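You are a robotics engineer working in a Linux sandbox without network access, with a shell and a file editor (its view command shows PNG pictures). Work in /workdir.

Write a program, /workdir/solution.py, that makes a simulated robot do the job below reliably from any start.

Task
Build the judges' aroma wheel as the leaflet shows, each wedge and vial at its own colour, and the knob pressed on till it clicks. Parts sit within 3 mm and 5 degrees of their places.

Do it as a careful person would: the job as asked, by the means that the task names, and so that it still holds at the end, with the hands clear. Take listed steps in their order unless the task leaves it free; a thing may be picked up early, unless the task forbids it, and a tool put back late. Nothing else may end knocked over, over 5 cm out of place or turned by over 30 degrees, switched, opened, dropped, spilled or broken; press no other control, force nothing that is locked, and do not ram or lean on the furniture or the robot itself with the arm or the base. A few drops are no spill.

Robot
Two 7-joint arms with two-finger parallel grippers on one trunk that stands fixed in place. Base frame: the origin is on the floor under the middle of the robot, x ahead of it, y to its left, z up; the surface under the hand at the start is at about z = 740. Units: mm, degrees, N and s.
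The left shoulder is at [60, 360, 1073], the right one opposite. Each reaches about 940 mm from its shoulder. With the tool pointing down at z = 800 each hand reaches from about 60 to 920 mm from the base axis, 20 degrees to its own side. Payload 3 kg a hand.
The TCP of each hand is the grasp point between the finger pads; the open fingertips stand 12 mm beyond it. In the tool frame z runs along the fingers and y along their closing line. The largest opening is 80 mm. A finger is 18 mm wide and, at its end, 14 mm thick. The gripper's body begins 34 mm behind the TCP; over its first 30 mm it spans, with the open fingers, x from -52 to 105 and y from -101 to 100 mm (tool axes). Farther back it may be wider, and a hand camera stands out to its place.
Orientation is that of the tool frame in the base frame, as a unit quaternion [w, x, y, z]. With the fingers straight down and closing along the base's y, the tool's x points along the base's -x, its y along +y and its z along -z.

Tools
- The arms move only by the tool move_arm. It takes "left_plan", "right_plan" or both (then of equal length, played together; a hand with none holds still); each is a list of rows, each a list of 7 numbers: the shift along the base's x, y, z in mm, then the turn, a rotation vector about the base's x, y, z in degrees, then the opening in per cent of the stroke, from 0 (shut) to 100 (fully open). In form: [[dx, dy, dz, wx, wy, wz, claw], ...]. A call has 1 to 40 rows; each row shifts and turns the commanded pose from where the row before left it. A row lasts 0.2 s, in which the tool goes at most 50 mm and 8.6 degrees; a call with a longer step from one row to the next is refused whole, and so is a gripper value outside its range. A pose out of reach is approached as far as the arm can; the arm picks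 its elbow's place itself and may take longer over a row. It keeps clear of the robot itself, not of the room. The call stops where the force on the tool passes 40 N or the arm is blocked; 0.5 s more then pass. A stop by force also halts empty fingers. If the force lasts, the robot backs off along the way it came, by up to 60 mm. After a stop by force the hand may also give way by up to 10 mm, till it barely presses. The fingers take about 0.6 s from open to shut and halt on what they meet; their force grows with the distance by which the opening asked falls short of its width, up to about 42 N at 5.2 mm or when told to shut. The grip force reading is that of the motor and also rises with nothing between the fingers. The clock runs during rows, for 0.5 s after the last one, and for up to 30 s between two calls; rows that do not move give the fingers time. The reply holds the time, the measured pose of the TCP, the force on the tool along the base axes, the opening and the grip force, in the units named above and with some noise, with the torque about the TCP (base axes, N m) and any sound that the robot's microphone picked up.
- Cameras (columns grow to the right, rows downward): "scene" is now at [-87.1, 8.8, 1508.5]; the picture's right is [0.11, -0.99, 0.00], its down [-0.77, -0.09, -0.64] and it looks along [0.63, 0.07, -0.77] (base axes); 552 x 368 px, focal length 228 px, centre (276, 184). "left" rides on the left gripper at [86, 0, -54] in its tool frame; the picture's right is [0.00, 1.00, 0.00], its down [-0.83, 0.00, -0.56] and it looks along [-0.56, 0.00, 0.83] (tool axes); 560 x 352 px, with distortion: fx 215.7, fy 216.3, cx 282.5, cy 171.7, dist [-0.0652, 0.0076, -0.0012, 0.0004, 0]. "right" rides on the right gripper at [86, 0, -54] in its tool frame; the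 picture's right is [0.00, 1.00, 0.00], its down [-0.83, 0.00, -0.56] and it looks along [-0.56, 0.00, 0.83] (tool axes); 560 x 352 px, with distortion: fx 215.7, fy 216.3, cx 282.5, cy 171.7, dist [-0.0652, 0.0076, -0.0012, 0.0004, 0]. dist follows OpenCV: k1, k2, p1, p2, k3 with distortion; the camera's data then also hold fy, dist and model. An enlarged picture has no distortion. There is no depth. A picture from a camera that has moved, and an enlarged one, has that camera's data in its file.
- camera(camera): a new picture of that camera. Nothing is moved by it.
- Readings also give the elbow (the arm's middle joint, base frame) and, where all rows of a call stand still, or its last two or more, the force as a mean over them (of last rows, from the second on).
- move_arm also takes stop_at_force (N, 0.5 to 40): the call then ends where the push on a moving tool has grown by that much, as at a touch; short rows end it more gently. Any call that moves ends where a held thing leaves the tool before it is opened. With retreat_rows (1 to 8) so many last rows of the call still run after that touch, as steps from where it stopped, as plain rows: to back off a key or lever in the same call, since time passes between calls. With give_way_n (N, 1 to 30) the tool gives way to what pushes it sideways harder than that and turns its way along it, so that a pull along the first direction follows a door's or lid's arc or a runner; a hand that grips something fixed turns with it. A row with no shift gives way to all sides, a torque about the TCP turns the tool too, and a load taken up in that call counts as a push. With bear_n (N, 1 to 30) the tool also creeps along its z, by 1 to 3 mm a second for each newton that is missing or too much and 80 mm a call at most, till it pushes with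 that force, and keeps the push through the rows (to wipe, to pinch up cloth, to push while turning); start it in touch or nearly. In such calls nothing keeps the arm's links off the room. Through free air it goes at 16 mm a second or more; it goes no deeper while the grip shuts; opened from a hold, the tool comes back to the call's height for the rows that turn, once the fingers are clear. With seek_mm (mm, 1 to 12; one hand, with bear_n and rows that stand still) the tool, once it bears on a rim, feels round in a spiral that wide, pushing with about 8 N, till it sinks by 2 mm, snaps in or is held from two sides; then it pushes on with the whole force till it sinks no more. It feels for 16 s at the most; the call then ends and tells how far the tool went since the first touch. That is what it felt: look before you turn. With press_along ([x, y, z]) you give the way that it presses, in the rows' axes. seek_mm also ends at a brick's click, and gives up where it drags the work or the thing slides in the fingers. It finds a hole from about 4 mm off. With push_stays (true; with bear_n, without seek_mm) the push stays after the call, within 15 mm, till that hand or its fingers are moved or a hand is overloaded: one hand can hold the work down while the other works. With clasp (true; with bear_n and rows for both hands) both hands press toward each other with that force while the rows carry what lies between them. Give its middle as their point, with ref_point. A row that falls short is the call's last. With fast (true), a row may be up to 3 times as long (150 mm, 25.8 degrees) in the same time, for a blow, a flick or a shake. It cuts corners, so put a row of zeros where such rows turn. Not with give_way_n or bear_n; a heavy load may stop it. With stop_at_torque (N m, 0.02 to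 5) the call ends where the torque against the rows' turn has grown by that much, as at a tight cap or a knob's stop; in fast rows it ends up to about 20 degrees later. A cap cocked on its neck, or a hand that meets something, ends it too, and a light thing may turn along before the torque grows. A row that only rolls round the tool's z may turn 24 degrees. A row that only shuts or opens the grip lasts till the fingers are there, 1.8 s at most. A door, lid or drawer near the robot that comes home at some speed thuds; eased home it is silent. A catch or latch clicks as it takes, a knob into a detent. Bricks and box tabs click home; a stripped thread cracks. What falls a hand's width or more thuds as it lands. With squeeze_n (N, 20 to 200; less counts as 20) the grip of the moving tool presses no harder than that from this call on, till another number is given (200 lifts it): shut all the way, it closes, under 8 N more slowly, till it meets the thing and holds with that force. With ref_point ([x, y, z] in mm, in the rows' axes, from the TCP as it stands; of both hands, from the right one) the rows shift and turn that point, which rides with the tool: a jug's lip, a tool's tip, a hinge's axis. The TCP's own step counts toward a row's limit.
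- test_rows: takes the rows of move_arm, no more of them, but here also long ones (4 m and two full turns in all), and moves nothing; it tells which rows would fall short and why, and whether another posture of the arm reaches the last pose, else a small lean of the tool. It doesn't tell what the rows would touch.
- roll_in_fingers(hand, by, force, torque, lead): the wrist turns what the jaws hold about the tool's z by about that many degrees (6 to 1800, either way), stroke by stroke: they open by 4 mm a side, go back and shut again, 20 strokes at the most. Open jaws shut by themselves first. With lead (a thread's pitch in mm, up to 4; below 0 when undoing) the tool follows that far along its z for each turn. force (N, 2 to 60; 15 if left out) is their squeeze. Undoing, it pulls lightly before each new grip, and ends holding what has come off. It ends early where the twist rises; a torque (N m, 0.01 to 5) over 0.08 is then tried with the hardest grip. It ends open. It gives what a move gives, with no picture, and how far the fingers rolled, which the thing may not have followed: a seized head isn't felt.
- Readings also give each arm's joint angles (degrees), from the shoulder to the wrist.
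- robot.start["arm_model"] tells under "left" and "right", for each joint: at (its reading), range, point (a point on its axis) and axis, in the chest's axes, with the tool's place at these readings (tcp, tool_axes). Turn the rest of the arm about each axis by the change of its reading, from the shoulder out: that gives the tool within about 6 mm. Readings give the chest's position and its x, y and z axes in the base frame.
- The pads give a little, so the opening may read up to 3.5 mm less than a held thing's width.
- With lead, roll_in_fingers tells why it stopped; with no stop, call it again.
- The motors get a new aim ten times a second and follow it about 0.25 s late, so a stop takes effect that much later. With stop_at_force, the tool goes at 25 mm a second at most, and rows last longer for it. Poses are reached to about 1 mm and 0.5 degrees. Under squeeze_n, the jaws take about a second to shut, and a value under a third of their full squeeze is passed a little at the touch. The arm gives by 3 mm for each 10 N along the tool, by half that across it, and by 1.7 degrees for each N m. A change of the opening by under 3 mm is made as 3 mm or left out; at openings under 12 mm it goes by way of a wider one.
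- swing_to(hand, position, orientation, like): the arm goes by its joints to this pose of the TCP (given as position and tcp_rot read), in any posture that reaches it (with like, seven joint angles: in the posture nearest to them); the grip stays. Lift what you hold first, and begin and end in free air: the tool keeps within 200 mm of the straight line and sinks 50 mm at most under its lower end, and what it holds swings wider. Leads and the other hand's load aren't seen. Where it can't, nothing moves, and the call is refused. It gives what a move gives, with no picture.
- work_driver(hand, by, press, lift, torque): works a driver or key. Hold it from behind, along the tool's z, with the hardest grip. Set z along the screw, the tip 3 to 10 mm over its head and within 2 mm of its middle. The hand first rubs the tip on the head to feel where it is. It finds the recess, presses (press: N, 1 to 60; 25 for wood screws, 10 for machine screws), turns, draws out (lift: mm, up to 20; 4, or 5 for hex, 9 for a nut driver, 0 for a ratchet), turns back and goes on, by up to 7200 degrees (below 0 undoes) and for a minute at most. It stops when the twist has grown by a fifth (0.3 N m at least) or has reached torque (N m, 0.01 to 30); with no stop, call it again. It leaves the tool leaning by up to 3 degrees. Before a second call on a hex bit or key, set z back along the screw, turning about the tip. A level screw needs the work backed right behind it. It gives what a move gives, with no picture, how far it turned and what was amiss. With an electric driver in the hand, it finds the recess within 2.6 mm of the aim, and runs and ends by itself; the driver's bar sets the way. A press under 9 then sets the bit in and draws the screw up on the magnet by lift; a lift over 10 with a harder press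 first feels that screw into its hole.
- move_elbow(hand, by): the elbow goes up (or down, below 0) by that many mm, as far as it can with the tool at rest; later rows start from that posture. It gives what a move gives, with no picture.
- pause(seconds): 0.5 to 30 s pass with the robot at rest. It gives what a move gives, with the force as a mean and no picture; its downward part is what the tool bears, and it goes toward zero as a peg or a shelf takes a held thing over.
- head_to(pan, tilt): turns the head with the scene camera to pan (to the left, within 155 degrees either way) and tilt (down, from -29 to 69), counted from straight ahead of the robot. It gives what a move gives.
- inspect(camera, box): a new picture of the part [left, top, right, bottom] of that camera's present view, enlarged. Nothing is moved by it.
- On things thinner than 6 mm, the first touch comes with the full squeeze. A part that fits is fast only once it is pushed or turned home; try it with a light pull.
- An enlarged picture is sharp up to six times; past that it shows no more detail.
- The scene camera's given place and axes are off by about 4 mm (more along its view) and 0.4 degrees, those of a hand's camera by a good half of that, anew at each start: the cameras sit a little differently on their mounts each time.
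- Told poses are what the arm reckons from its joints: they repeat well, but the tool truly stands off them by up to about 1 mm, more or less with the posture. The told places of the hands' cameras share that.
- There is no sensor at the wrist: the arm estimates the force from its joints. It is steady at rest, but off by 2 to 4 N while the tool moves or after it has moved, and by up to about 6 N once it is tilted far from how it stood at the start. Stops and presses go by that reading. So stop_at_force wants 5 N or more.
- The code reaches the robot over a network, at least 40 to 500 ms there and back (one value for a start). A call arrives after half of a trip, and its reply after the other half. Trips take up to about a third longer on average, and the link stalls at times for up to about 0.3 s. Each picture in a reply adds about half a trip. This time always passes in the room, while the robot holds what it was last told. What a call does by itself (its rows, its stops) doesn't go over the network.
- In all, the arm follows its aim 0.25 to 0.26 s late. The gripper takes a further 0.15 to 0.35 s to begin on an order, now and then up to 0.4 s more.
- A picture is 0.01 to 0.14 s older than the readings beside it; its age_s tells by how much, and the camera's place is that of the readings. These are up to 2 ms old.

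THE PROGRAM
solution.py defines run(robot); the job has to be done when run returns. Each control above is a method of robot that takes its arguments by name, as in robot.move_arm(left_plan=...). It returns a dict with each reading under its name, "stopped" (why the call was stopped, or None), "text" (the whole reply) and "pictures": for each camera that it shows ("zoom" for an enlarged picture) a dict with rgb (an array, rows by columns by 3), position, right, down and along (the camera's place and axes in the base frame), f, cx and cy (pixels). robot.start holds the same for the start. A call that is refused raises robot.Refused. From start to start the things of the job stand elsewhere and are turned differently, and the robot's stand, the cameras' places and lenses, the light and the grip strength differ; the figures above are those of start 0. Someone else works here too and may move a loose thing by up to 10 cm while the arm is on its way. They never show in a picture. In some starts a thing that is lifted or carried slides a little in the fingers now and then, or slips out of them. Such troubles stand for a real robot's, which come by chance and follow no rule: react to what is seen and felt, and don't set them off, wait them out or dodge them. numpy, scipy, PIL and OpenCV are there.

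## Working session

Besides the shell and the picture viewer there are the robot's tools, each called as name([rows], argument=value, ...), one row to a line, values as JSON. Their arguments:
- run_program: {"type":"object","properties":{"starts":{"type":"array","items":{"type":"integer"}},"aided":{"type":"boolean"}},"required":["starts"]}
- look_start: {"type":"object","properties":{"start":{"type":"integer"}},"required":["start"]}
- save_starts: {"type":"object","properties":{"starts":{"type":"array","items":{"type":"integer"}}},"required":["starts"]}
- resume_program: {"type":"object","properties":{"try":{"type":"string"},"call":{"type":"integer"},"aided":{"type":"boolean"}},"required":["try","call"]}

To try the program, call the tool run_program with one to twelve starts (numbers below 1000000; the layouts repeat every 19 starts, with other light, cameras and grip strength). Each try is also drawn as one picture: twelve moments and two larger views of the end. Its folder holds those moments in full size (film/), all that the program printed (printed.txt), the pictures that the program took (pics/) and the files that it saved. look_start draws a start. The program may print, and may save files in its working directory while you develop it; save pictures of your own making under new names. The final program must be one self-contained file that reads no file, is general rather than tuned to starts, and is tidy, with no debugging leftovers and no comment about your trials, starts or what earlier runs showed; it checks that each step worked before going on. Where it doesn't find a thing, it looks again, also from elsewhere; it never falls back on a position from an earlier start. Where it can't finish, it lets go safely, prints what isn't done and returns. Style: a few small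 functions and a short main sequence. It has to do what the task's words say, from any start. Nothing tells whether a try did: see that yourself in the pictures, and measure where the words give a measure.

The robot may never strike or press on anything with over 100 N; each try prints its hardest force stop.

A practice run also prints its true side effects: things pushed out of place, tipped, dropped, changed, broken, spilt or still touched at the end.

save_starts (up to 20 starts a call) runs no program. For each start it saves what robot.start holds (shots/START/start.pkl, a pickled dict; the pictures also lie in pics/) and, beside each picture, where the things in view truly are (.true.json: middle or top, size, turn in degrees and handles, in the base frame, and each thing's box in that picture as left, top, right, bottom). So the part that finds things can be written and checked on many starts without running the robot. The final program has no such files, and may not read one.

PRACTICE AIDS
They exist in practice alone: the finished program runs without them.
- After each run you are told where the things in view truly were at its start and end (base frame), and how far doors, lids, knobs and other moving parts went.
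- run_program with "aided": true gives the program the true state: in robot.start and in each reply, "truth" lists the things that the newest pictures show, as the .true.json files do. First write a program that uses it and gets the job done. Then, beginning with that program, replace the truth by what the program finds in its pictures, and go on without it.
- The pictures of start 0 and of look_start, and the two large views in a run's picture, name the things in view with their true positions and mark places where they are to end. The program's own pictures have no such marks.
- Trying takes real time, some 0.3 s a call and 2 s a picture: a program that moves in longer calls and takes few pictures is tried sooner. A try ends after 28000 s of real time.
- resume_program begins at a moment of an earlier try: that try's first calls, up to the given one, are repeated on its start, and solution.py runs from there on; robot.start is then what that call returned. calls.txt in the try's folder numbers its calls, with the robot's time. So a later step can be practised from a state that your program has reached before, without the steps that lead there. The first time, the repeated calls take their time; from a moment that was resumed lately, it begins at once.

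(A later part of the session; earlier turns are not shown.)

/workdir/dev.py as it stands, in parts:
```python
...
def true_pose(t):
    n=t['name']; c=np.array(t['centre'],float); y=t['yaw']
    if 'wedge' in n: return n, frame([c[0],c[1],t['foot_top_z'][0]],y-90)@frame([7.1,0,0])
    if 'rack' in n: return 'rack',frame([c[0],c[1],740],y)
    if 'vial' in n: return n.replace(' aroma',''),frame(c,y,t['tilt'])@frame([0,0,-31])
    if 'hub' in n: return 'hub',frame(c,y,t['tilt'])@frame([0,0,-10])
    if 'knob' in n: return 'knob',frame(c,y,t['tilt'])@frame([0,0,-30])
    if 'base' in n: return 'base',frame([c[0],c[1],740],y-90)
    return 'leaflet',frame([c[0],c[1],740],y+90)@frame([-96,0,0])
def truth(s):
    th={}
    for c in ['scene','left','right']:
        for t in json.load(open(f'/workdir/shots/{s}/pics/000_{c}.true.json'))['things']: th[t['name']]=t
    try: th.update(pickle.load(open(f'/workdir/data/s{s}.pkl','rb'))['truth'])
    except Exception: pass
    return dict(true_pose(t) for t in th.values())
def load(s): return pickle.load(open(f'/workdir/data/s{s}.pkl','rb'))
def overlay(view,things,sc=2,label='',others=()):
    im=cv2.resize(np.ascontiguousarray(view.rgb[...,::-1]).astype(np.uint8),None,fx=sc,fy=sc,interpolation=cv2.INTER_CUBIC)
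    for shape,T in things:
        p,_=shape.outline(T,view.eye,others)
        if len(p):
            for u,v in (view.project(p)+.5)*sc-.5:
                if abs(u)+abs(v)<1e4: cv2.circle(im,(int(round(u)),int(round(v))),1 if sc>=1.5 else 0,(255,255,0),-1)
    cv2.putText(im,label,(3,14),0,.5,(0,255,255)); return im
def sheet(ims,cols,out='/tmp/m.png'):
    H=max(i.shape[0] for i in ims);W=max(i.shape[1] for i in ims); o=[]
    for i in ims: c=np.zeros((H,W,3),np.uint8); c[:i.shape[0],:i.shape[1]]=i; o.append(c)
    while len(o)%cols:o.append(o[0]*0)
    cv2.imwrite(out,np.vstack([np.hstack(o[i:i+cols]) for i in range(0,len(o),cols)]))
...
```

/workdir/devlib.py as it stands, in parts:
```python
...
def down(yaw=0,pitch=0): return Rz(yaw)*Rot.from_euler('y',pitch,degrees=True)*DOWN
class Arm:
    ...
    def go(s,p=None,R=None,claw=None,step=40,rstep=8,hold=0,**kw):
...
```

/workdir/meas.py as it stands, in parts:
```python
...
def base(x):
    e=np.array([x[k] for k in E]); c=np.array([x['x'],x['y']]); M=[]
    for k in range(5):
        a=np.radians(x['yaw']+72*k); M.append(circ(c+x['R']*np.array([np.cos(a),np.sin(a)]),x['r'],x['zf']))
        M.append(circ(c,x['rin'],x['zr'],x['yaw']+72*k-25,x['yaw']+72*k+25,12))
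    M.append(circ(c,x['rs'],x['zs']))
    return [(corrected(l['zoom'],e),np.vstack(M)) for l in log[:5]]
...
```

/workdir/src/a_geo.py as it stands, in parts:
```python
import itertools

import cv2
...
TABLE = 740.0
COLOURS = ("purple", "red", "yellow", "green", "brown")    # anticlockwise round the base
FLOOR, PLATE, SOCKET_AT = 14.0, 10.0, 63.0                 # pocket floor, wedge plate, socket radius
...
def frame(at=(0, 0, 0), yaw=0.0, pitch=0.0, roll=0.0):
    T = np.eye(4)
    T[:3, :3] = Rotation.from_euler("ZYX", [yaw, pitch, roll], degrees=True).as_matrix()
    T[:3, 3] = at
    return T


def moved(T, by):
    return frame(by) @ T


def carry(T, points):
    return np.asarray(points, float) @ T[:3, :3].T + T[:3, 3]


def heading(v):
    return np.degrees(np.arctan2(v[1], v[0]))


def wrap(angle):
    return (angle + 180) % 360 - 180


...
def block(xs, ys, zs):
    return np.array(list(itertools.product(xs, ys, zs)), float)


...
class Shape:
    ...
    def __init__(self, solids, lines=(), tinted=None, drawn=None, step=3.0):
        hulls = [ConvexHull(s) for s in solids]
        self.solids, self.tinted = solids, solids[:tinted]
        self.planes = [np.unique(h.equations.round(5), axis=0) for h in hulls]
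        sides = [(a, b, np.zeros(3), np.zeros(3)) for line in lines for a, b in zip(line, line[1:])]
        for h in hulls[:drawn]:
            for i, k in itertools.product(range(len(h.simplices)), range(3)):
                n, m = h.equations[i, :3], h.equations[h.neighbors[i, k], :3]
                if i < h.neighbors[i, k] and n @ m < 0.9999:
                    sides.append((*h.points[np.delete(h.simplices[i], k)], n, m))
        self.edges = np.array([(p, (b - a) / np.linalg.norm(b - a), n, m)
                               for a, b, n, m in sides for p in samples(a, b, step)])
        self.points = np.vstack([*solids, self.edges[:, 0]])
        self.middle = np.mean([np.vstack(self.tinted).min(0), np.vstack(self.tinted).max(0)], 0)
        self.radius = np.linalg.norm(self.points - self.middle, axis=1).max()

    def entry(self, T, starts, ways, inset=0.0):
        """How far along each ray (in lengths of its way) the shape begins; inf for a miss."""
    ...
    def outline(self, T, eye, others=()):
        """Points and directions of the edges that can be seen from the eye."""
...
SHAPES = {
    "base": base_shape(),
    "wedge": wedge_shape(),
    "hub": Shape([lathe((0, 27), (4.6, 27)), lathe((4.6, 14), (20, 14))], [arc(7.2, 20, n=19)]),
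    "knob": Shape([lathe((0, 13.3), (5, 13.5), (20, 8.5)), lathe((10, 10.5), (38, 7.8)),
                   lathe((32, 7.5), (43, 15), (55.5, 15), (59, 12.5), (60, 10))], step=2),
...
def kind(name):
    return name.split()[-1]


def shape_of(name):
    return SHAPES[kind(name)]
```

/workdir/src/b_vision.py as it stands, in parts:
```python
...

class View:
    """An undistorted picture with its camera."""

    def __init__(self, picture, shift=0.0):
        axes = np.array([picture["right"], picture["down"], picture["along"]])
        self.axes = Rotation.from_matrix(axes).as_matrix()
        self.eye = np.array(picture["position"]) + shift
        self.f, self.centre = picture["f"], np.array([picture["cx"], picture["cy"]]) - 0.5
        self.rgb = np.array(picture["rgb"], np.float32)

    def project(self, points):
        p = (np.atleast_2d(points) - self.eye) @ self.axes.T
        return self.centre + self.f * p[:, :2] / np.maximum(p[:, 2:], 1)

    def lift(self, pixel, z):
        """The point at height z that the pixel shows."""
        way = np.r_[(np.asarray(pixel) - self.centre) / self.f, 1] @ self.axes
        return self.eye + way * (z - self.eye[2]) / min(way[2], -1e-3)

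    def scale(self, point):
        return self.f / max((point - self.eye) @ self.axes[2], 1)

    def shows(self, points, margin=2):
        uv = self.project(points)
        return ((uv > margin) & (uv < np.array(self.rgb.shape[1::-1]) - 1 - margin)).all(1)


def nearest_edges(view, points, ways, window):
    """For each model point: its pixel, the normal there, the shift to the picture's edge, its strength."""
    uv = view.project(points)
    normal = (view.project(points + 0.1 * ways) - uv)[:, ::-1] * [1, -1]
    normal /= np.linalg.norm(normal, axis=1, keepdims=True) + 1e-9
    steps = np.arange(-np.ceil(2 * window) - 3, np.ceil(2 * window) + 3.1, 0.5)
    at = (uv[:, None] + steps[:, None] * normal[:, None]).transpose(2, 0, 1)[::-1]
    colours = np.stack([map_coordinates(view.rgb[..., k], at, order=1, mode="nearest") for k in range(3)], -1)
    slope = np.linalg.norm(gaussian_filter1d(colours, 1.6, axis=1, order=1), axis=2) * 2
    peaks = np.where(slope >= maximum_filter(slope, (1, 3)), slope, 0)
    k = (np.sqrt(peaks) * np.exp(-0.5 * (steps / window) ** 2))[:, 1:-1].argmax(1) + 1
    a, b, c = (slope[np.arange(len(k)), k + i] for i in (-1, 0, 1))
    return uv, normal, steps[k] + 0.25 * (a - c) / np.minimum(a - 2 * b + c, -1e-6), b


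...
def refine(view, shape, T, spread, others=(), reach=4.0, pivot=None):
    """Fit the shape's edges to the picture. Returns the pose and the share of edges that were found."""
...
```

View /tmp/m.png

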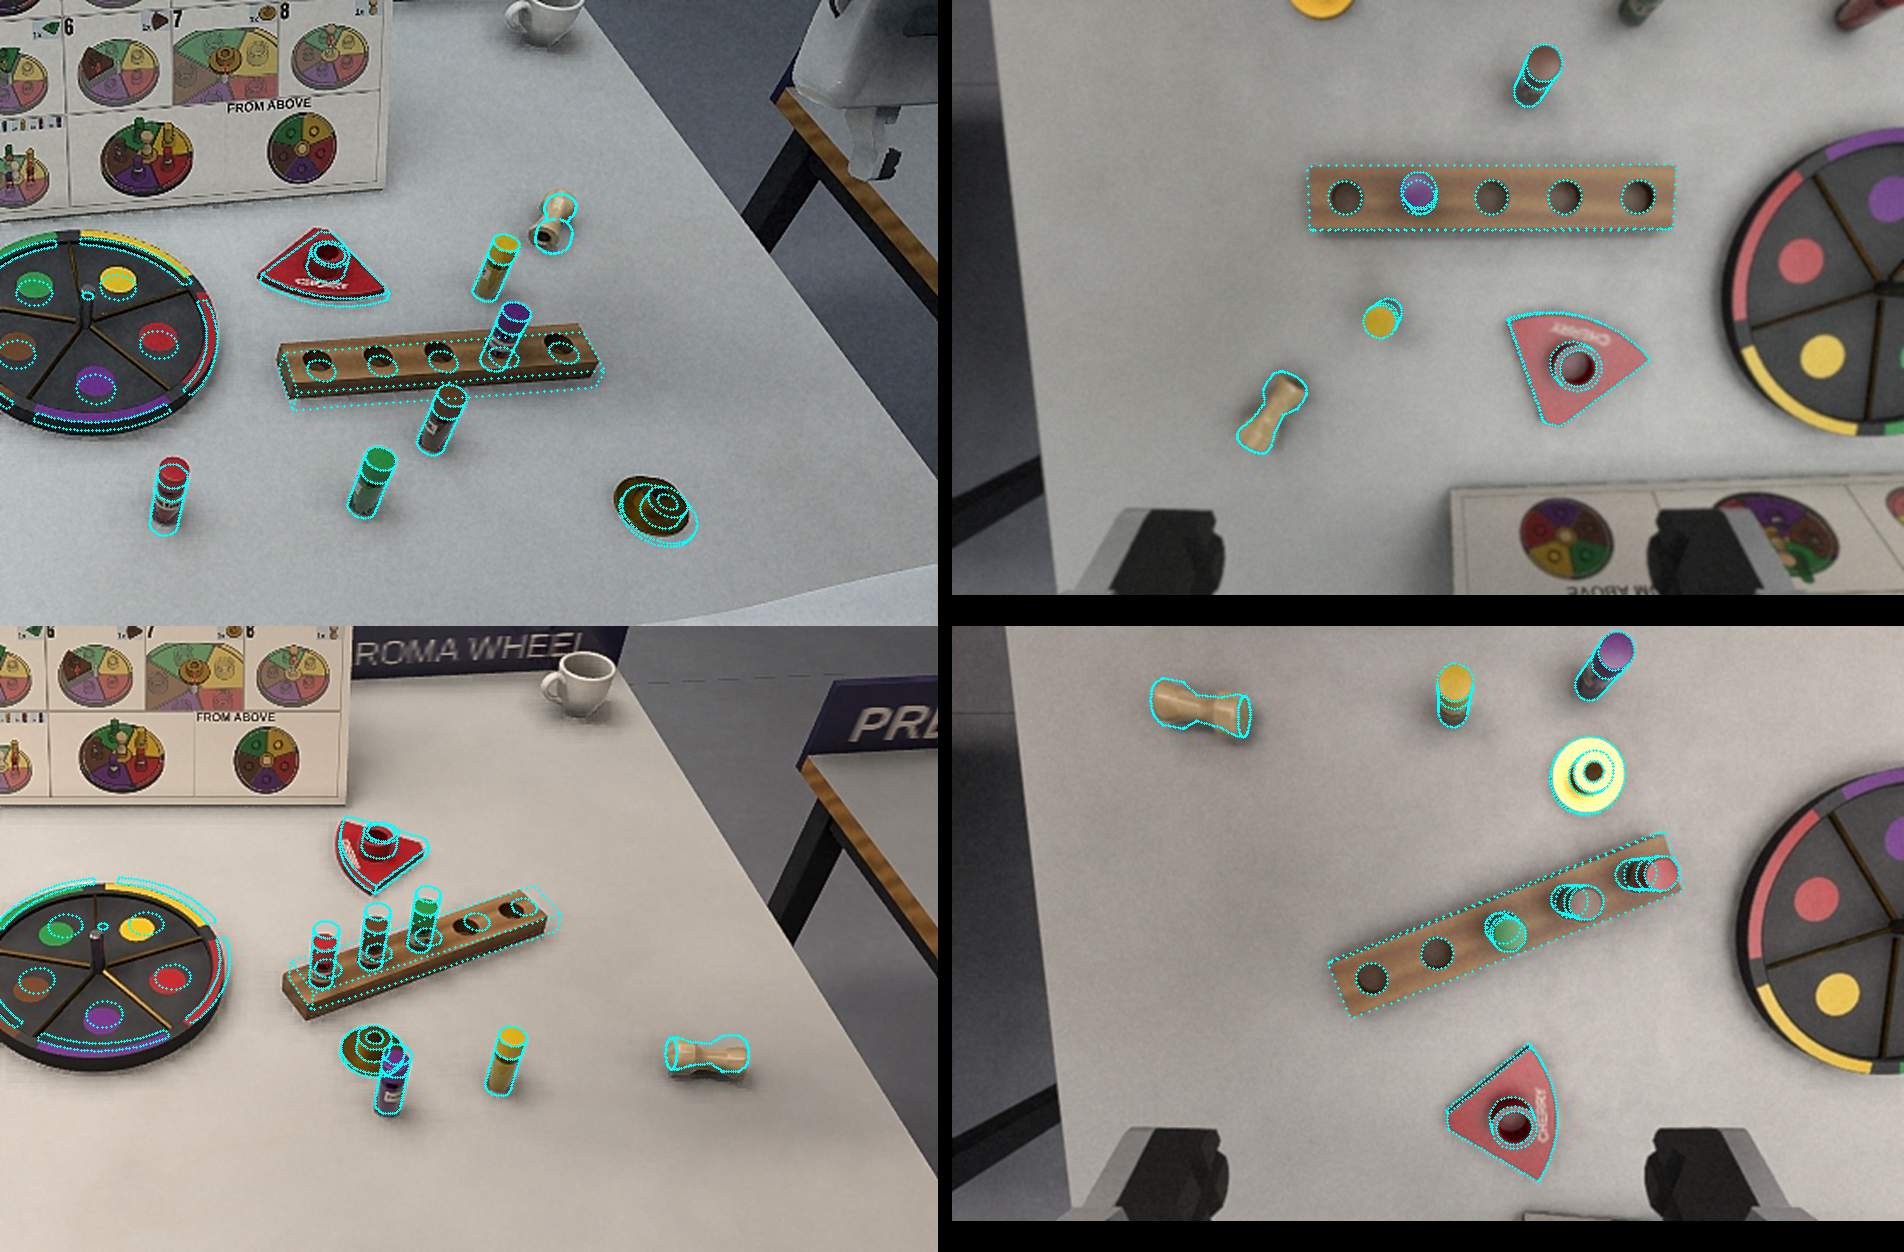

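```bash
cd /workdir; sed -i "s/frame(c,y,t\['tilt'\])/frame(c,y,-t['tilt'])/" dev.py
python3 - <<'E'
s=open('src/a_geo.py').read()
s=s.replace("""        self.middle = np.mean(""","""        self.core = np.vstack([s.mean(0) + k * (s[::1 + len(s) // 30] - s.mean(0)) for s in self.tinted for k in (0.5, 0.8)])
        self.middle = np.mean(""")
s=s.replace("import itertools\n","import functools\nimport itertools\n")
open('src/a_geo.py','w').write(s)
s=open('src/b_vision.py').read()
s=s.replace('''

def nearest_edges''','''
    def read(self, image, points, *layer):
        u, v = self.project(points).round().astype(int).transpose(-1, *range(points.ndim - 1))
        return image[(*layer, v.clip(0, len(self.rgb) - 1), u.clip(0, self.rgb.shape[1] - 1))]

    @functools.cache
    def tint(self, name):
        """How well each pixel has the thing's colour, with the table taken as white."""
        light = self.rgb.sum(2)
        grey = np.ptp(self.rgb, axis=2) < 0.12 * light
        white = np.median(self.rgb[grey & (light >= np.percentile(light[grey], 70))], axis=0)
        hsv = cv2.cvtColor(cv2.GaussianBlur(self.rgb, (0, 0), 0.8) / white.astype(np.float32), cv2.COLOR_RGB2HSV)
        hue, width = HUES[name.split()[0]]
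        return np.clip(2 - abs(wrap(hsv[..., 0] - hue)) / width, 0, 1) * np.clip(hsv[..., 1] * 10 - 0.8, 0, 1)

    @functools.cache
    def edge_maps(self, blur):
        """Edge strength, from 0 to 1, for eight directions of the normal."""
        smooth = cv2.GaussianBlur(self.rgb, (0, 0), blur)
        gy, gx = np.gradient(smooth * blur, axis=(0, 1))
        slopes = np.stack([np.linalg.norm(gx * np.cos(a) + gy * np.sin(a), axis=2) for a in np.arange(8) * np.pi / 8])
        maps = np.maximum(slopes - np.roll(slopes, 4, axis=0), 0) / (slopes.max(0) + 6)
        maps[:, [0, -1]] = maps[:, :, [0, -1]] = 0.2
        return maps


def nearest_edges''')
s=s.replace("p[:, :2] / np.maximum(p[:, 2:], 1)","p[..., :2] / np.maximum(p[..., 2:], 1)")
s=s.replace('''class View:''','''HUES = {"purple": (-81, 18), "red": (-3, 9), "yellow": (50, 9), "green": (133, 22), "brown": (19, 5),
        "hub": (48, 14), "knob": (36, 7), "rack": (28, 5)}


class View:''')
s+='''

def slide(view, name, T, reach, step, others=()):
    """Try all level shifts of the pose within reach. Returns the best score and pose."""
    shape = shape_of(name)
    grid = np.arange(-reach, reach + 0.1, step)
    shifts = block(grid, grid, (0,))[:, None]
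    points, ways = shape.outline(T, view.eye, others)
    if len(points) < 12:
        return 0.0, T
    points, ways = points[::1 + len(points) // 150], ways[::1 + len(points) // 150]
    along = view.project(points + 0.1 * ways) - view.project(points)
    bins = np.round(heading(along.T) / 22.5 + 4).astype(int) % 8
    middle = carry(T, shape.middle)
    maps = view.edge_maps(max(round(0.7 * step * view.scale(middle)), 0.8))
    score = view.read(maps, points + shifts, bins).mean(1)
    if name.split()[0] in HUES:
        out = points[::2] + 5 * (points[::2] - middle) / np.linalg.norm(points[::2] - middle, axis=1)[:, None]
        out = out[np.isinf(shape.entry(T, view.eye, out - view.eye))]
        inner, outer = (view.read(view.tint(name), p + shifts).sum(1) / max(len(p), 1) for p in (carry(T, shape.core), out))
        score = score * np.maximum(inner - 0.5 * outer, 0)
    return score.max(), moved(T, shifts[score.argmax(), 0])


def blobs(view, name, z, count):
    """Points at height z where the picture shows most of the thing's colour in a patch of its size."""
    size = 0.4 * shape_of(name).radius * view.scale(view.lift(np.array(view.rgb.shape[1::-1]) / 2, z))
    tint = view.tint(name)
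    heat = cv2.GaussianBlur(tint, (0, 0), size) - 0.5 * cv2.GaussianBlur(tint, (0, 0), 3 * size)
    v, u = np.nonzero((heat > 0.1) & (heat == maximum_filter(heat, int(2 * size) + 1)))
    return [view.lift((u[k], v[k]), z) for k in np.argsort(-heat[v, u])[:count]]
'''
open('src/b_vision.py','w').write(s)
E
cat > src/c_find.py <<'E'


# ---------------------------------------------------------------- finding things

UPRIGHT = np.eye(4)
RESTS = {    # the ways a thing can rest on the table, and the turns to try for each
    "wedge": [(UPRIGHT, range(0, 360, 12))],
    "hub": [(UPRIGHT, [0])],
    "knob": [(UPRIGHT, [0]), (frame((0, 0, 13.4), pitch=88.3), range(0, 360, 15))],
    "vial": [(UPRIGHT, [0]), (frame((0, 0, 10.8), pitch=89.7), range(0, 360, 15))],
    "rack": [(UPRIGHT, range(0, 180, 4))],
}
ON_TABLE = (20, 20, 0.5, 0.1, 0.1, 15)    # how far a fit may shift and turn a resting thing


def placed(world, *without):
    return [(shape_of(name), T) for name, T in world.items() if name not in without]


def overlaps(name, T, world):
    """Whether the thing would stand where another one is, or out of the work area."""
    core = carry(T, shape_of(name).core)
    for other, where in world.items():
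        if other != name and not (kind(name) == "vial" and other == "rack" and T[2, 2] > 0.9):
            inside = shape_of(other).entry(where, core, np.tile([0, 0, 1.0], (len(core), 1)), inset=1) < np.inf
            if inside.mean() > 0.3:
                return True
    away = T[:2, 3] - world["base"][:2, 3]
    return abs(away[0]) > 400 or abs(away[1]) > 700


def search(view, name, world):
    """The best pose for the thing in this picture, and its score."""
    shape, trials = shape_of(name), []
    reach = max(6, 0.2 * shape.radius)
    for rest, turns in RESTS[kind(name)]:
        middle = carry(rest, shape.middle)
        for at in blobs(view, name, TABLE + middle[2], 14 if len(turns) == 1 else 6):
            poses = [frame((*at[:2], TABLE), turn) @ moved(rest, -middle * [1, 1, 0]) for turn in turns]
            if not overlaps(name, poses[0], world):
                tried = [slide(view, name, T, reach, reach / 5) for T in poses]
                trials += sorted(tried, key=lambda t: -t[0])[:3]
    best = 0.0, None
    for _, T in sorted(trials, key=lambda t: -t[0])[:8]:
        others = placed(world, name)
        T, found = refine(view, shape, T, ON_TABLE, others, reach=2)
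        score = found * slide(view, name, T, 0, 1, others)[0]
        if score > best[0] and not overlaps(name, T, world):
            best = score, T
    return best


def find_base(view):
    """The base is where the five colours lie round a centre, inside and on the rim."""
    tints = [cv2.GaussianBlur(view.tint(c), (0, 0), 1) for c in COLOURS]
    centres = block(np.arange(300, 950, 5), np.arange(-500, 500, 5), (TABLE,))
    best = 0.0, None
    for turn in range(0, 360, 6):
        marks = [carry(frame(yaw=turn + 72 * k), [[64, 0, FLOOR], [102, 37, 20], [102, -37, 20]]) for k in range(5)]
        score = np.prod([view.read(t, centres[:, None] + m) @ [0.6, 0.2, 0.2] for t, m in zip(tints, marks)], axis=0)
        if score.max() > best[0]:
            best = score.max(), frame(centres[score.argmax()], turn)
    return best[0] ** 0.2, best[1]


def find_leaflet(view, base):
    """The leaflet leans behind the base and faces the robot."""
    trials = [slide(view, "leaflet", frame(base[:3, 3] + [250, y, 0], turn), 130, 5)
              for y in (-130, 130) for turn in range(-20, 21, 3)]
    fits = [refine(view, SHAPES["leaflet"], T, ON_TABLE, reach=8) for _, T in sorted(trials, key=lambda t: -t[0])[:3]]
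    return max(fits, key=lambda f: f[1])[::-1]
E
cat > t2.py <<'E'
from dev import *
ims=[]
for s in ([int(a) for a in sys.argv[1:]] or [s for s in range(19) if s!=13]):
    d=load(s); tr=truth(s); t0=time.time()
    V={t:View(d[t]['pic']) for t in ('full','left','right','mid','over')}
    sb,B=find_base(V['full']); _,B=slide(V['mid'],'base',B,8,1.5); B,qb=refine(V['mid'],SHAPES['base'],B,ON_TABLE,reach=2)
    off=(B-tr['base'])[:3,3]; w={'base':B}
    ql,w['leaflet']=find_leaflet(V['mid'],B)
    out=f'{s} base {sb:.2f} {qb:.2f} {off[:2]} {heading(B[:,0]):.1f} leaf {ql:.2f}'+(f" {(w['leaflet']-tr['leaflet'])[:2,3]-off[:2]} {heading(w['leaflet'][:,0])-heading(tr['leaflet'][:,0]):.1f}" if 'leaflet' in tr else '')+' |'
    for n in [c+' wedge' for c in COLOURS]+['rack','hub','knob']+[c+' vial' for c in COLOURS]:
        r=sorted([search(V[t],n,w) for t in ('left','right')],key=lambda t:-t[0]); sc,T=r[0]
        if T is None: out+=f' {n} NONE!'; continue
        w[n]=T; sh=shape_of(n); e=np.linalg.norm(carry(T,sh.middle)-carry(tr[n],sh.middle)-off); ax=0 if kind(n) in('wedge','rack') else 2
        a=np.degrees(np.arccos(np.clip(T[:3,ax]@tr[n][:3,ax],-1,1))); a=min(a,180-a) if n=='rack' else a
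        out+=f' {n[0]}{kind(n)[0]}{sc*100:.0f}/{r[1][0]*100:.0f}'+(f'(BAD {e:.0f},{a:.0f})' if e>9 or a>6 else '')
    print(out,'%.0fs'%(time.time()-t0),flush=True)
    ims+=[overlay(V[t],placed(w),1.5,str(s)) for t in ('mid','right')]
sheet(ims[:6],2)
E
time python3 t2.py
```

```text
0 base 0.93 0.97 [ 7.72 -4.76] 179.8 leaf 0.67 [-6.47  2.46] -3.0 | pw51/4 rw47/0 yw60/7 gw9/3(BAD 36,135) bw58/4 rr65/0 hh36/4 kk40/0 pv57/6 rv10/10(BAD 240,0) yv61/13 gv53/5 bv56/13 7s
1 base 0.97 0.99 [ 0.62 -3.12] -179.7 leaf 0.55 | pw51/6 rw54/0 yw54/29 gw59/7 bw43/4 rr11/1(BAD 36,0) hh49/4 kk40/2 pv49/8 rv63/18 yv36/13(BAD 65,90) gv21/7 bv47/6 7s
2 base 0.91 0.99 [ 8.6  -4.95] -179.9 leaf 0.86 | pw61/3 rw51/0 yw61/5 gw64/5 bw59/7 rr70/0 hh52/4 kk15/11(BAD 569,88) pv59/8 rv61/10 yv38/4(BAD 64,90) gv58/15 bv54/17 7s
3 base 0.96 0.77 [ 2.82 -9.65] 179.7 leaf 0.94 | pw61/3 rw53/0 yw61/6 gw63/5 bw57/4 rr70/0 hh44/4 kk16/0(BAD 200,88) pv58/9 rv65/9 yv21/8(BAD 57,90) gv59/10 bv56/13 7s
4 base 0.99 1.00 [3.38 4.96] 179.9 leaf 0.57 [-30.61   0.18] 0.0 | pw54/5 rw48/0 yw61/5 gw53/5 bw55/4 rr19/0(BAD 23,0) hh47/22 kk39/17 pv44/10 rv59/16 yv35/11(BAD 62,90) gv48/8 bv55/7 8s
5 base 0.96 0.99 [9.69 0.88] -179.8 leaf 0.73 [-29.53   0.25] 0.2 | pw55/7 rw50/8 yw62/5 gw61/4 bw53/7 rr54/1 hh47/2 kk23/0(BAD 28,88) pv50/10 rv58/24 yv57/9 gv60/11 bv51/10 8s
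6 base 0.96 0.99 [ 0.54 -0.63] -180.0 leaf 0.55 | pw53/5 rw44/0 yw53/9 gw57/7 bw55/7 rr70/0 hh18/0 kk13/9(BAD 115,33) pv58/9 rv16/0(BAD 43,0) yv53/13 gv61/12 bv57/7(BAD 62,90) 7s
7 base 0.97 0.99 [-11.05   6.  ] -179.8 leaf 0.53 | pw49/4 rw50/0 yw60/6 gw37/7 bw46/8 rr56/0 hh27/6 kk19/0 pv52/9 rv55/18 yv34/12 gv52/9 bv52/7 7s
8 base 0.96 0.97 [ -2.99 -14.24] 179.7 leaf 0.85 [ 5.59 -5.45] -1.2 | pw50/2 rw53/11 yw54/4 gw57/2 bw59/1 rr60/0 hh48/3 kk41/0 pv48/7 rv53/23 yv60/8 gv59/10 bv61/11 7s
9 base 0.96 0.56 [-5.57 -1.78] -179.9 leaf 0.78 | pw39/2(BAD 11,3) rw36/0 yw48/5 gw48/5 bw40/2 rr54/0 hh53/0 kk12/0(BAD 35,88) pv43/9 rv47/7 yv56/12 gv57/11 bv60/11 7s
10 base 0.98 0.99 [-4.64 -4.05] 180.0 leaf 0.54 | pw50/5 rw35/0 yw55/5 gw42/2 bw44/5 rr66/1 hh40/0 kk9/0(BAD 100,176) pv50/14 rv61/18 yv52/8 gv62/11 bv33/6(BAD 51,90) 7s
11 base 0.95 0.85 [-12.09   0.73] 179.9 leaf 0.75 | pw50/4 rw28/0 yw58/6 gw53/5 bw40/5 rr60/1 hh50/3 kk42/0 pv48/8(BAD 59,90) rv55/10 yv42/8(BAD 59,90) gv61/12 bv40/15 7s
12 base 0.96 1.00 [-2.2   9.53] -180.0 leaf 0.56 | pw64/8 rw49/0 yw59/5 gw65/6 bw58/7 rr48/0 hh54/4 kk12/0(BAD 28,88) pv53/10 rv63/11 yv37/14(BAD 60,90) gv57/7 bv53/13 7s
14 base 0.93 0.99 [ 7.47 -1.6 ] 179.8 leaf 0.81 [ 4.1  -0.53] -0.9 | pw67/2 rw51/0 yw61/4 gw64/5 bw58/3 rr58/0 hh55/0 kk49/11 pv59/11 rv43/7 yv44/12 gv33/11 bv47/9(BAD 63,90) 7s
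15 base 0.97 0.99 [-3.73  8.23] 179.9 leaf 0.85 | pw59/3 rw50/0 yw63/6 gw64/5 bw61/8 rr60/0 hh44/0 kk40/0 pv63/9 rv64/10 yv59/12 gv61/11 bv54/14 7s
16 base 0.96 1.00 [ -4.71 -13.02] -179.9 leaf 0.49 | pw56/2 rw48/0 yw58/3 gw58/3 bw59/3 rr67/0 hh47/0 kk8/0(BAD 307,173) pv51/11 rv51/18 yv39/12(BAD 65,90) gv56/8 bv55/7 7s
17 base 0.97 0.65 [16.45 -4.73] 179.8 leaf 0.83 [-16.99   3.32] -0.7 | pw52/3 rw47/0 yw55/6 gw53/5 bw55/5 rr58/0 hh48/5 kk22/1(BAD 4,7) pv55/6 rv44/10 yv48/16 gv50/10 bv54/7 7s
18 base 0.92 0.99 [-1.94 -1.68] 180.0 leaf 0.64 | pw67/3 rw55/4 yw59/4 gw68/6 bw30/3(BAD 13,116) rr67/0 hh51/4 kk61/16 pv65/9 rv67/65 yv60/12 gv59/10 bv66/20 7s
real	2m9.229s
user	2m7.092s
sys	0m2.416s
```

```bash
cd /workdir; cat devlib.py > solution.py; cat >> solution.py <<'E'
def run(robot):
    T={t['name']:t for t in robot.start['truth']}
    L,R=Arm(robot,'left'),Arm(robot,'right'); log={}
    def shot(cam,box,tag):
        r=robot.inspect(camera=cam,box=box); log[tag]=dict(pic=r['pictures']['zoom'],p=R.p.copy(),q=R.R.as_quat(),open=R.open,truth=r.get('truth'))
    def show(tag,r): print(tag,r['time_s'],r['right_position'],r['right_force'],r['right_opening'],r['right_finger_force'],r['stopped'],[l for l in r['text'].split('\n') if not l.startswith(('left','right','chest','head','time'))])
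    L.go([400,600,1080])
    print(robot.test_rows(right_plan=[[100,0,-200,0,0,0,100],[250,0,0,0,0,0,100],[-250,0,0,0,0,-170,100]]))
    print(robot.test_rows(right_plan=[[100,0,-200,0,0,0,100],[0,0,0,0,0,200,100]]))
    show('go',R.go([420,0,900],down(0,0)))
    shot('right',[150,200,410,350],'fingers')
    shot('right',[150,220,230,300],'fingersA');shot('right',[335,220,415,300],'fingersB')
    for d in ([0,0,0],[0,0,0],[.3,0,0],[.3,0,0],[0,.5,0],[0,.5,0],[0,0,-.5],[-1,0,0],[0,-1,0],[0,0,0]):
        r=robot.move_arm(right_plan=[d+[0,0,0,100]]); R.read(r); print(d,r['right_position'],r['right_tcp_rot'])
    off=np.array([0,1.4,0])
    def grab(n,at,yaw,w,box,pitch=0):
        R.go(np.r_[R.p[:2],900]); R.go(np.r_[at[:2],900],down(yaw,pitch),claw=(w+16)/.8); show('down',R.go(at,down(yaw,pitch),step=25,hold=1))
        r=R.go(claw=0,hold=2,squeeze_n=200); show('shut',r)
        show('up',R.go(at+[0,0,80],step=25)); shot('right',box,n)
    grab('wedge',np.array([711.6,-206.3,765]),79-72+0,34,[110,130,455,345])
    a=np.radians(252); c=np.array([609.6,1.44,0]); tgt=c+[63.3*np.cos(a),63.3*np.sin(a),779]
    R.go(tgt+[0,0,66],down(7+173-90)); R.go(None,down(180)); show('hover',R.go(tgt+[0,0,22],down(180),hold=1)); shot('right',[0,0,560,350],'wedge hover')
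    show('near',R.go(tgt+[0,0,10],down(180),hold=1));shot('right',[0,0,560,350],'wedge near')
    show('set',R.go(tgt-[0,0,4],down(180),step=3,stop_at_force=6))
    show('open',R.go(claw=55,hold=2)); R.go(tgt+[0,0,70]); shot('right',[100,50,460,300],'wedge set'); print(log['wedge set']['truth'])
    R.go(None,down(90))
    grab('vial',np.array([594,-166.5,796]),0,22,[200,150,365,300])
    R.go(tgt*[1,1,0]+[0,0,850],down(30)); shot('right',[190,120,375,300],'vial hover')
    show('set',R.go(tgt*[1,1,0]+[0,0,805],down(30),step=4,stop_at_force=6))
    show('open',R.go(claw=45,hold=2)); R.go(tgt+[0,0,110]); shot('right',[180,80,380,250],'vial set'); print([t for t in log['vial set']['truth'] if 'red' in t['name']])
    grab('hub',np.array([694.3,-339,760]),20,28,[190,180,375,330])
    R.go([694,-339,765],down(20)); show('set',R.go([694,-339,757],step=3,stop_at_force=6)); R.go(claw=55,hold=2)
    R.go(np.r_[R.p[:2],900])
    k=np.array([716,-548,757.5])+20*np.array([np.cos(np.radians(-85)),np.sin(np.radians(-85)),0])
    grab('knob',k,95,30,[170,120,395,330],-10)
    pickle.dump(log,open('log.pkl','wb'))
E
```

```text
(no output)
```

run_program(starts=[0], aided=true)

```text
start 0: the program ran to its end; ended at 83 s after 62 calls; force stops 0; side effects: wheel knob is still touched; picture: runs/009_start0/film.png
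truly, at the start (base frame, mm): purple wedge middle [698.0, 350.0, 754.0], turned 172.0 degrees; purple aroma vial middle [447.0, -266.0, 771.0], turned 141.0 degrees; red wedge middle [711.0, -215.0, 754.0], turned 169.0 degrees; red aroma vial middle [594.0, -168.0, 771.0], turned -119.0 degrees; yellow wedge middle [487.0, 197.0, 754.0], turned -73.0 degrees; yellow aroma vial middle [369.0, -379.0, 771.0], turned 128.0 degrees; green wedge middle [368.0, 404.0, 754.0], turned 27.0 degrees; green aroma vial middle [613.0, -317.0, 771.0], turned -135.0 degrees; brown wedge middle [647.0, 207.0, 754.0], turned -119.0 degrees; brown aroma vial middle [607.0, -248.0, 771.0], turned -43.0 degrees; brass hub middle [694.0, -340.0, 750.0], turned -102.0 degrees; centre knob middle [716.0, -549.0, 754.0], turned 95.0 degrees; vial rack middle [545.0, -290.0, 751.0], turned -90.0 degrees; aroma wheel base middle [610.0, 0.0, 769.0], turned -90.0 degrees; leaflet middle [905.0, -75.0, 873.0], turned -94.0 degrees
truly, at the end (base frame, mm): purple wedge middle [698.0, 350.0, 754.0], turned 172.0 degrees; purple aroma vial middle [447.0, -266.0, 771.0], turned 141.0 degrees; red wedge middle [593.0, -53.0, 768.0], turned -18.0 degrees; red aroma vial middle [590.0, -60.0, 794.0], turned -89.0 degrees; yellow wedge middle [487.0, 197.0, 754.0], turned -73.0 degrees; yellow aroma vial middle [369.0, -379.0, 771.0], turned 128.0 degrees; green wedge middle [368.0, 404.0, 754.0], turned 27.0 degrees; green aroma vial middle [613.0, -317.0, 771.0], turned -135.0 degrees; brown wedge middle [647.0, 207.0, 754.0], turned -119.0 degrees; brown aroma vial middle [607.0, -248.0, 771.0], turned -43.0 degrees; brass hub middle [694.0, -338.0, 750.0], turned -102.0 degrees; centre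 knob middle [715.0, -547.0, 835.0], turned 116.0 degrees; espresso cup middle [1010.0, -560.0, 768.0], turned 100.0 degrees; vial rack middle [545.0, -290.0, 751.0], turned -90.0 degrees
, 770.0]}, {'name': 'aroma wheel base', 'centre': [610.0, 0.0, 769.0], 'size': [226.0, 226.0, 59.0], 'yaw': -90.0, 'tilt': 0, 'foot_top_z': [740.0, 799.0]}, {'name': 'vial rack', 'centre': [545.0, -290.0, 751.0], 'size': [260.0, 44.0, 22.0], 'yaw': -90.0, 'tilt': 0, 'foot_top_z': [740.0, 762.0]}, {'name': 'leaflet', 'centre': [905.0, -75.0, 873.0], 'size': [420.0, 193.0, 265.0], 'yaw': -94.0, 'tilt': 0, 'foot_top_z': [740.0, 1005.0]}]
down 47.8 [594.6, -166.5, 796.4] [0.1, 1.0, -0.1] 37.6 0.1 None []
shut 49.5 [594.6, -166.5, 796.5] [-0.1, 1.0, 0.0] 21.2 42.3 None []
up 51.0 [593.2, -167.7, 875.2] [-0.1, -0.2, -2.3] 21.2 41.8 None []
STOP stopped in row 10 (right hand): the force on the tool changed by as much as was asked; the commanded pose now lies on the row's line, as far along as the tool got
set 55.8 [589.7, -59.4, 819.5] [1.4, 0.1, -0.2] 21.2 42.4 stopped in row 10 (right hand): the force on the tool changed by as much as was asked; the commanded pose now lies on the row's line, as far along as the tool got ["stopped in row 10 (right hand): the force on the tool changed by as much as was asked; the commanded pose now lies on the row's line, as far along as the tool got"]
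open 57.5 [589.7, -59.4, 819.5] [1.2, 0.3, -1.2] 36.1 0.1 None []
[{'name': 'red wedge', 'centre': [593.0, -53.0, 768.0], 'size': [114.0, 87.0, 29.0], 'yaw': -18.0, 'tilt': 0, 'foot_top_z': [754.0, 783.0]}, {'name': 'red aroma vial', 'centre': [590.0, -60.0, 794.0], 'size': [22.0, 22.0, 62.0], 'yaw': -89.0, 'tilt': 0, 'foot_top_z': [763.0, 825.0]}]
down 64.2 [693.9, -338.0, 759.8] [0.6, 1.0, 0.1] 44.1 0.1 None []
shut 65.9 [694.0, -338.2, 760.2] [0.7, 1.0, 0.5] 27.5 41.9 None []
up 67.4 [693.9, -339.7, 839.7] [0.7, 1.2, -1.5] 27.5 42.1 None []
STOP stopped in row 3 (right hand): the force on the tool changed by as much as was asked; the commanded pose now lies on the row's line, as far along as the tool got
set 70.4 [694.6, -338.5, 760.3] [1.4, 0.6, 2.0] 27.5 42.0 stopped in row 3 (right hand): the force on the tool changed by as much as was asked; the commanded pose now lies on the row's line, as far along as the tool got ["stopped in row 3 (right hand): the force on the tool changed by as much as was asked; the commanded pose now lies on the row's line, as far along as the tool got"]
down 79.3 [718.1, -568.3, 757.1] [2.3, 0.4, 0.5] 46.6 0.0 None []
shut 81.0 [718.1, -568.3, 757.2] [2.1, 0.5, 0.8] 28.1 42.0 None []
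up 82.5 [717.3, -567.2, 837.5] [0.8, 2.1, -0.9] 28.1 41.6 None []
```

```bash
cd /workdir && ls && wc -l src/* dev.py devlib.py solution.py && cat src/a_geo.py
```

```text
data
dev.py
devlib.py
fitlib.py
meas.py
meas2.py
meas3.py
mont.py
pics
runs
shots
solution.py
src
start0
t1.py
t2.py
tab.py
view.py
  146 src/a_geo.py
  136 src/b_vision.py
   71 src/c_find.py
   33 dev.py
   34 devlib.py
   70 solution.py
  490 total
import functools
import itertools

import cv2
import numpy as np
from scipy.ndimage import gaussian_filter1d, map_coordinates, maximum_filter
from scipy.spatial import ConvexHull
from scipy.spatial.transform import Rotation

TABLE = 740.0
COLOURS = ("purple", "red", "yellow", "green", "brown")    # anticlockwise round the base
FLOOR, PLATE, SOCKET_AT = 14.0, 10.0, 63.0                 # pocket floor, wedge plate, socket radius


# ---------------------------------------------------------------- geometry

def frame(at=(0, 0, 0), yaw=0.0, pitch=0.0, roll=0.0):
    T = np.eye(4)
    T[:3, :3] = Rotation.from_euler("ZYX", [yaw, pitch, roll], degrees=True).as_matrix()
    T[:3, 3] = at
    return T


def moved(T, by):
    return frame(by) @ T


def carry(T, points):
    return np.asarray(points, float) @ T[:3, :3].T + T[:3, 3]


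def heading(v):
    return np.degrees(np.arctan2(v[1], v[0]))


def wrap(angle):
    return (angle + 180) % 360 - 180


def arc(radius, z, at=(0, 0), span=(0, 360), n=37):
    a = np.radians(np.linspace(*span, n))
    return np.c_[at[0] + radius * np.cos(a), at[1] + radius * np.sin(a), np.full(n, z)]


def lathe(*profile):
    return np.vstack([arc(radius, z)[:-1] for z, radius in profile])


def block(xs, ys, zs):
    return np.array(list(itertools.product(xs, ys, zs)), float)


def samples(a, b, step):
    n = int(np.ceil(np.linalg.norm(b - a) / step))
    return a + np.outer((np.arange(n) + 0.5) / n, b - a)


class Shape:
    """A union of convex solids (the first `tinted` carry its colour) with painted lines."""

    def __init__(self, solids, lines=(), tinted=None, drawn=None, step=3.0):
        hulls = [ConvexHull(s) for s in solids]
        self.solids, self.tinted = solids, solids[:tinted]
        self.planes = [np.unique(h.equations.round(5), axis=0) for h in hulls]
        sides = [(a, b, np.zeros(3), np.zeros(3)) for line in lines for a, b in zip(line, line[1:])]
        for h in hulls[:drawn]:
            for i, k in itertools.product(range(len(h.simplices)), range(3)):
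                n, m = h.equations[i, :3], h.equations[h.neighbors[i, k], :3]
                if i < h.neighbors[i, k] and n @ m < 0.9999:
                    sides.append((*h.points[np.delete(h.simplices[i], k)], n, m))
        self.edges = np.array([(p, (b - a) / np.linalg.norm(b - a), n, m)
                               for a, b, n, m in sides for p in samples(a, b, step)])
        self.points = np.vstack([*solids, self.edges[:, 0]])
        self.core = np.vstack([s.mean(0) + k * (s[::1 + len(s) // 30] - s.mean(0)) for s in self.tinted for k in (0.5, 0.8)])
        self.middle = np.mean([np.vstack(self.tinted).min(0), np.vstack(self.tinted).max(0)], 0)
        self.radius = np.linalg.norm(self.points - self.middle, axis=1).max()

    def entry(self, T, starts, ways, inset=0.0):
        """How far along each ray (in lengths of its way) the shape begins; inf for a miss."""
        starts, ways = carry(np.linalg.inv(T), starts), ways @ T[:3, :3]
        first = np.full(len(ways), np.inf)
        for planes in self.planes:
            rate = ways @ planes[:, :3].T + 1e-9
            t = -(starts @ planes[:, :3].T + planes[:, 3] + inset) / rate
            near, far = np.where(rate < 0, t, 0).max(1), np.where(rate > 0, t, np.inf).min(1)
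            first = np.where(near < far, np.minimum(first, near), first)
        return first

    def outline(self, T, eye, others=()):
        """Points and directions of the edges that can be seen from the eye."""
        p, way, n, m = self.edges.transpose(1, 0, 2)
        sight = carry(np.linalg.inv(T), eye) - p
        front, back = (n * sight).sum(1) >= 0, (m * sight).sum(1) >= 0
        keep = (front != back) | (front & ((n * m).sum(1) < 0.6))
        p, way = carry(T, p[keep]), way[keep] @ T[:3, :3].T
        for shape, where in [(self, T), *others]:
            keep = shape.entry(where, eye, p - eye, inset=0.3) > 1
            p, way = p[keep], way[keep]
        return p, way


def wedge_shape():
    rim = np.vstack([arc(99.2, 0, (-SOCKET_AT, 0), (-34.7, 34.7), 13), [[-50.4, 6.4, 0], [-50.4, -6.4, 0]]])
    return Shape([np.vstack([rim, rim + [0, 0, PLATE]]), lathe((PLATE, 17), (29, 17))], [arc(13.5, 29)])


def base_shape():
    lines = [arc(4.5, 59, n=13)]
    for a in range(0, 360, 72):
        lines.append(arc(16, FLOOR, arc(64, 0, span=(a, a), n=1)[0], n=25))
        inner, outer = (arc(r, 20.5, span=(a - 30, a + 30), n=21) for r in (103.7, 112.5))
        lines += [np.vstack([outer[:1], inner, outer[-1:]]), outer]
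    return Shape([lathe((0, 113), (FLOOR, 113)), lathe((FLOOR, 6), (58, 6))], lines, drawn=0, step=5)


def hand_shape(opening):
    """The gripper in the tool frame, with its camera and the wrist."""
    g = opening / 2
    fingers = [block((-10, 10), (s * g, s * (g + wide)), zs)
               for s in (1, -1) for wide, zs in ((14, (-8, 12)), (24, (-34, -8)))]
    palm = np.vstack([block((-20, 20), (-101, 101), (-34,)), block((-28, 28), (-101, 101), (-110,))])
    camera = np.vstack([block((76, 98), (-22, 22), (-49, -100)), block((112,), (-22, 22), (-68,))])
    return Shape(fingers + [palm, camera, block((-53, -20), (-18, 18), (-44, -84)),
                            lathe((-110, 60), (-150, 90), (-260, 90))], step=6)


LEAFLET_SHEET = np.array([[0, -210, 0], [0, 210, 0], [188, 210, 263], [188, -210, 263], [0, -210, 0]], float)
SHAPES = {
    "base": base_shape(),
    "wedge": wedge_shape(),
    "hub": Shape([lathe((0, 27), (4.6, 27)), lathe((4.6, 14), (20, 14))], [arc(7.2, 20, n=19)]),
    "knob": Shape([lathe((0, 13.3), (5, 13.5), (20, 8.5)), lathe((10, 10.5), (38, 7.8)),
                   lathe((32, 7.5), (43, 15), (55.5, 15), (59, 12.5), (60, 10))], step=2),
    "vial": Shape([lathe((46, 11), (61.6, 11)), lathe((0, 10.6), (50, 10.6))], tinted=1, step=2),
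    "rack": Shape([block((-130, 130), (-22, 22), (0, 22))],
                  [arc(12, 22, (x, 0), n=13) for x in range(-104, 105, 52)], step=6),
    "leaflet": Shape([np.vstack([LEAFLET_SHEET, LEAFLET_SHEET * [1, 1, 0]])], [LEAFLET_SHEET], drawn=0, step=10),
}


def kind(name):
    return name.split()[-1]


def shape_of(name):
    return SHAPES[kind(name)]
```

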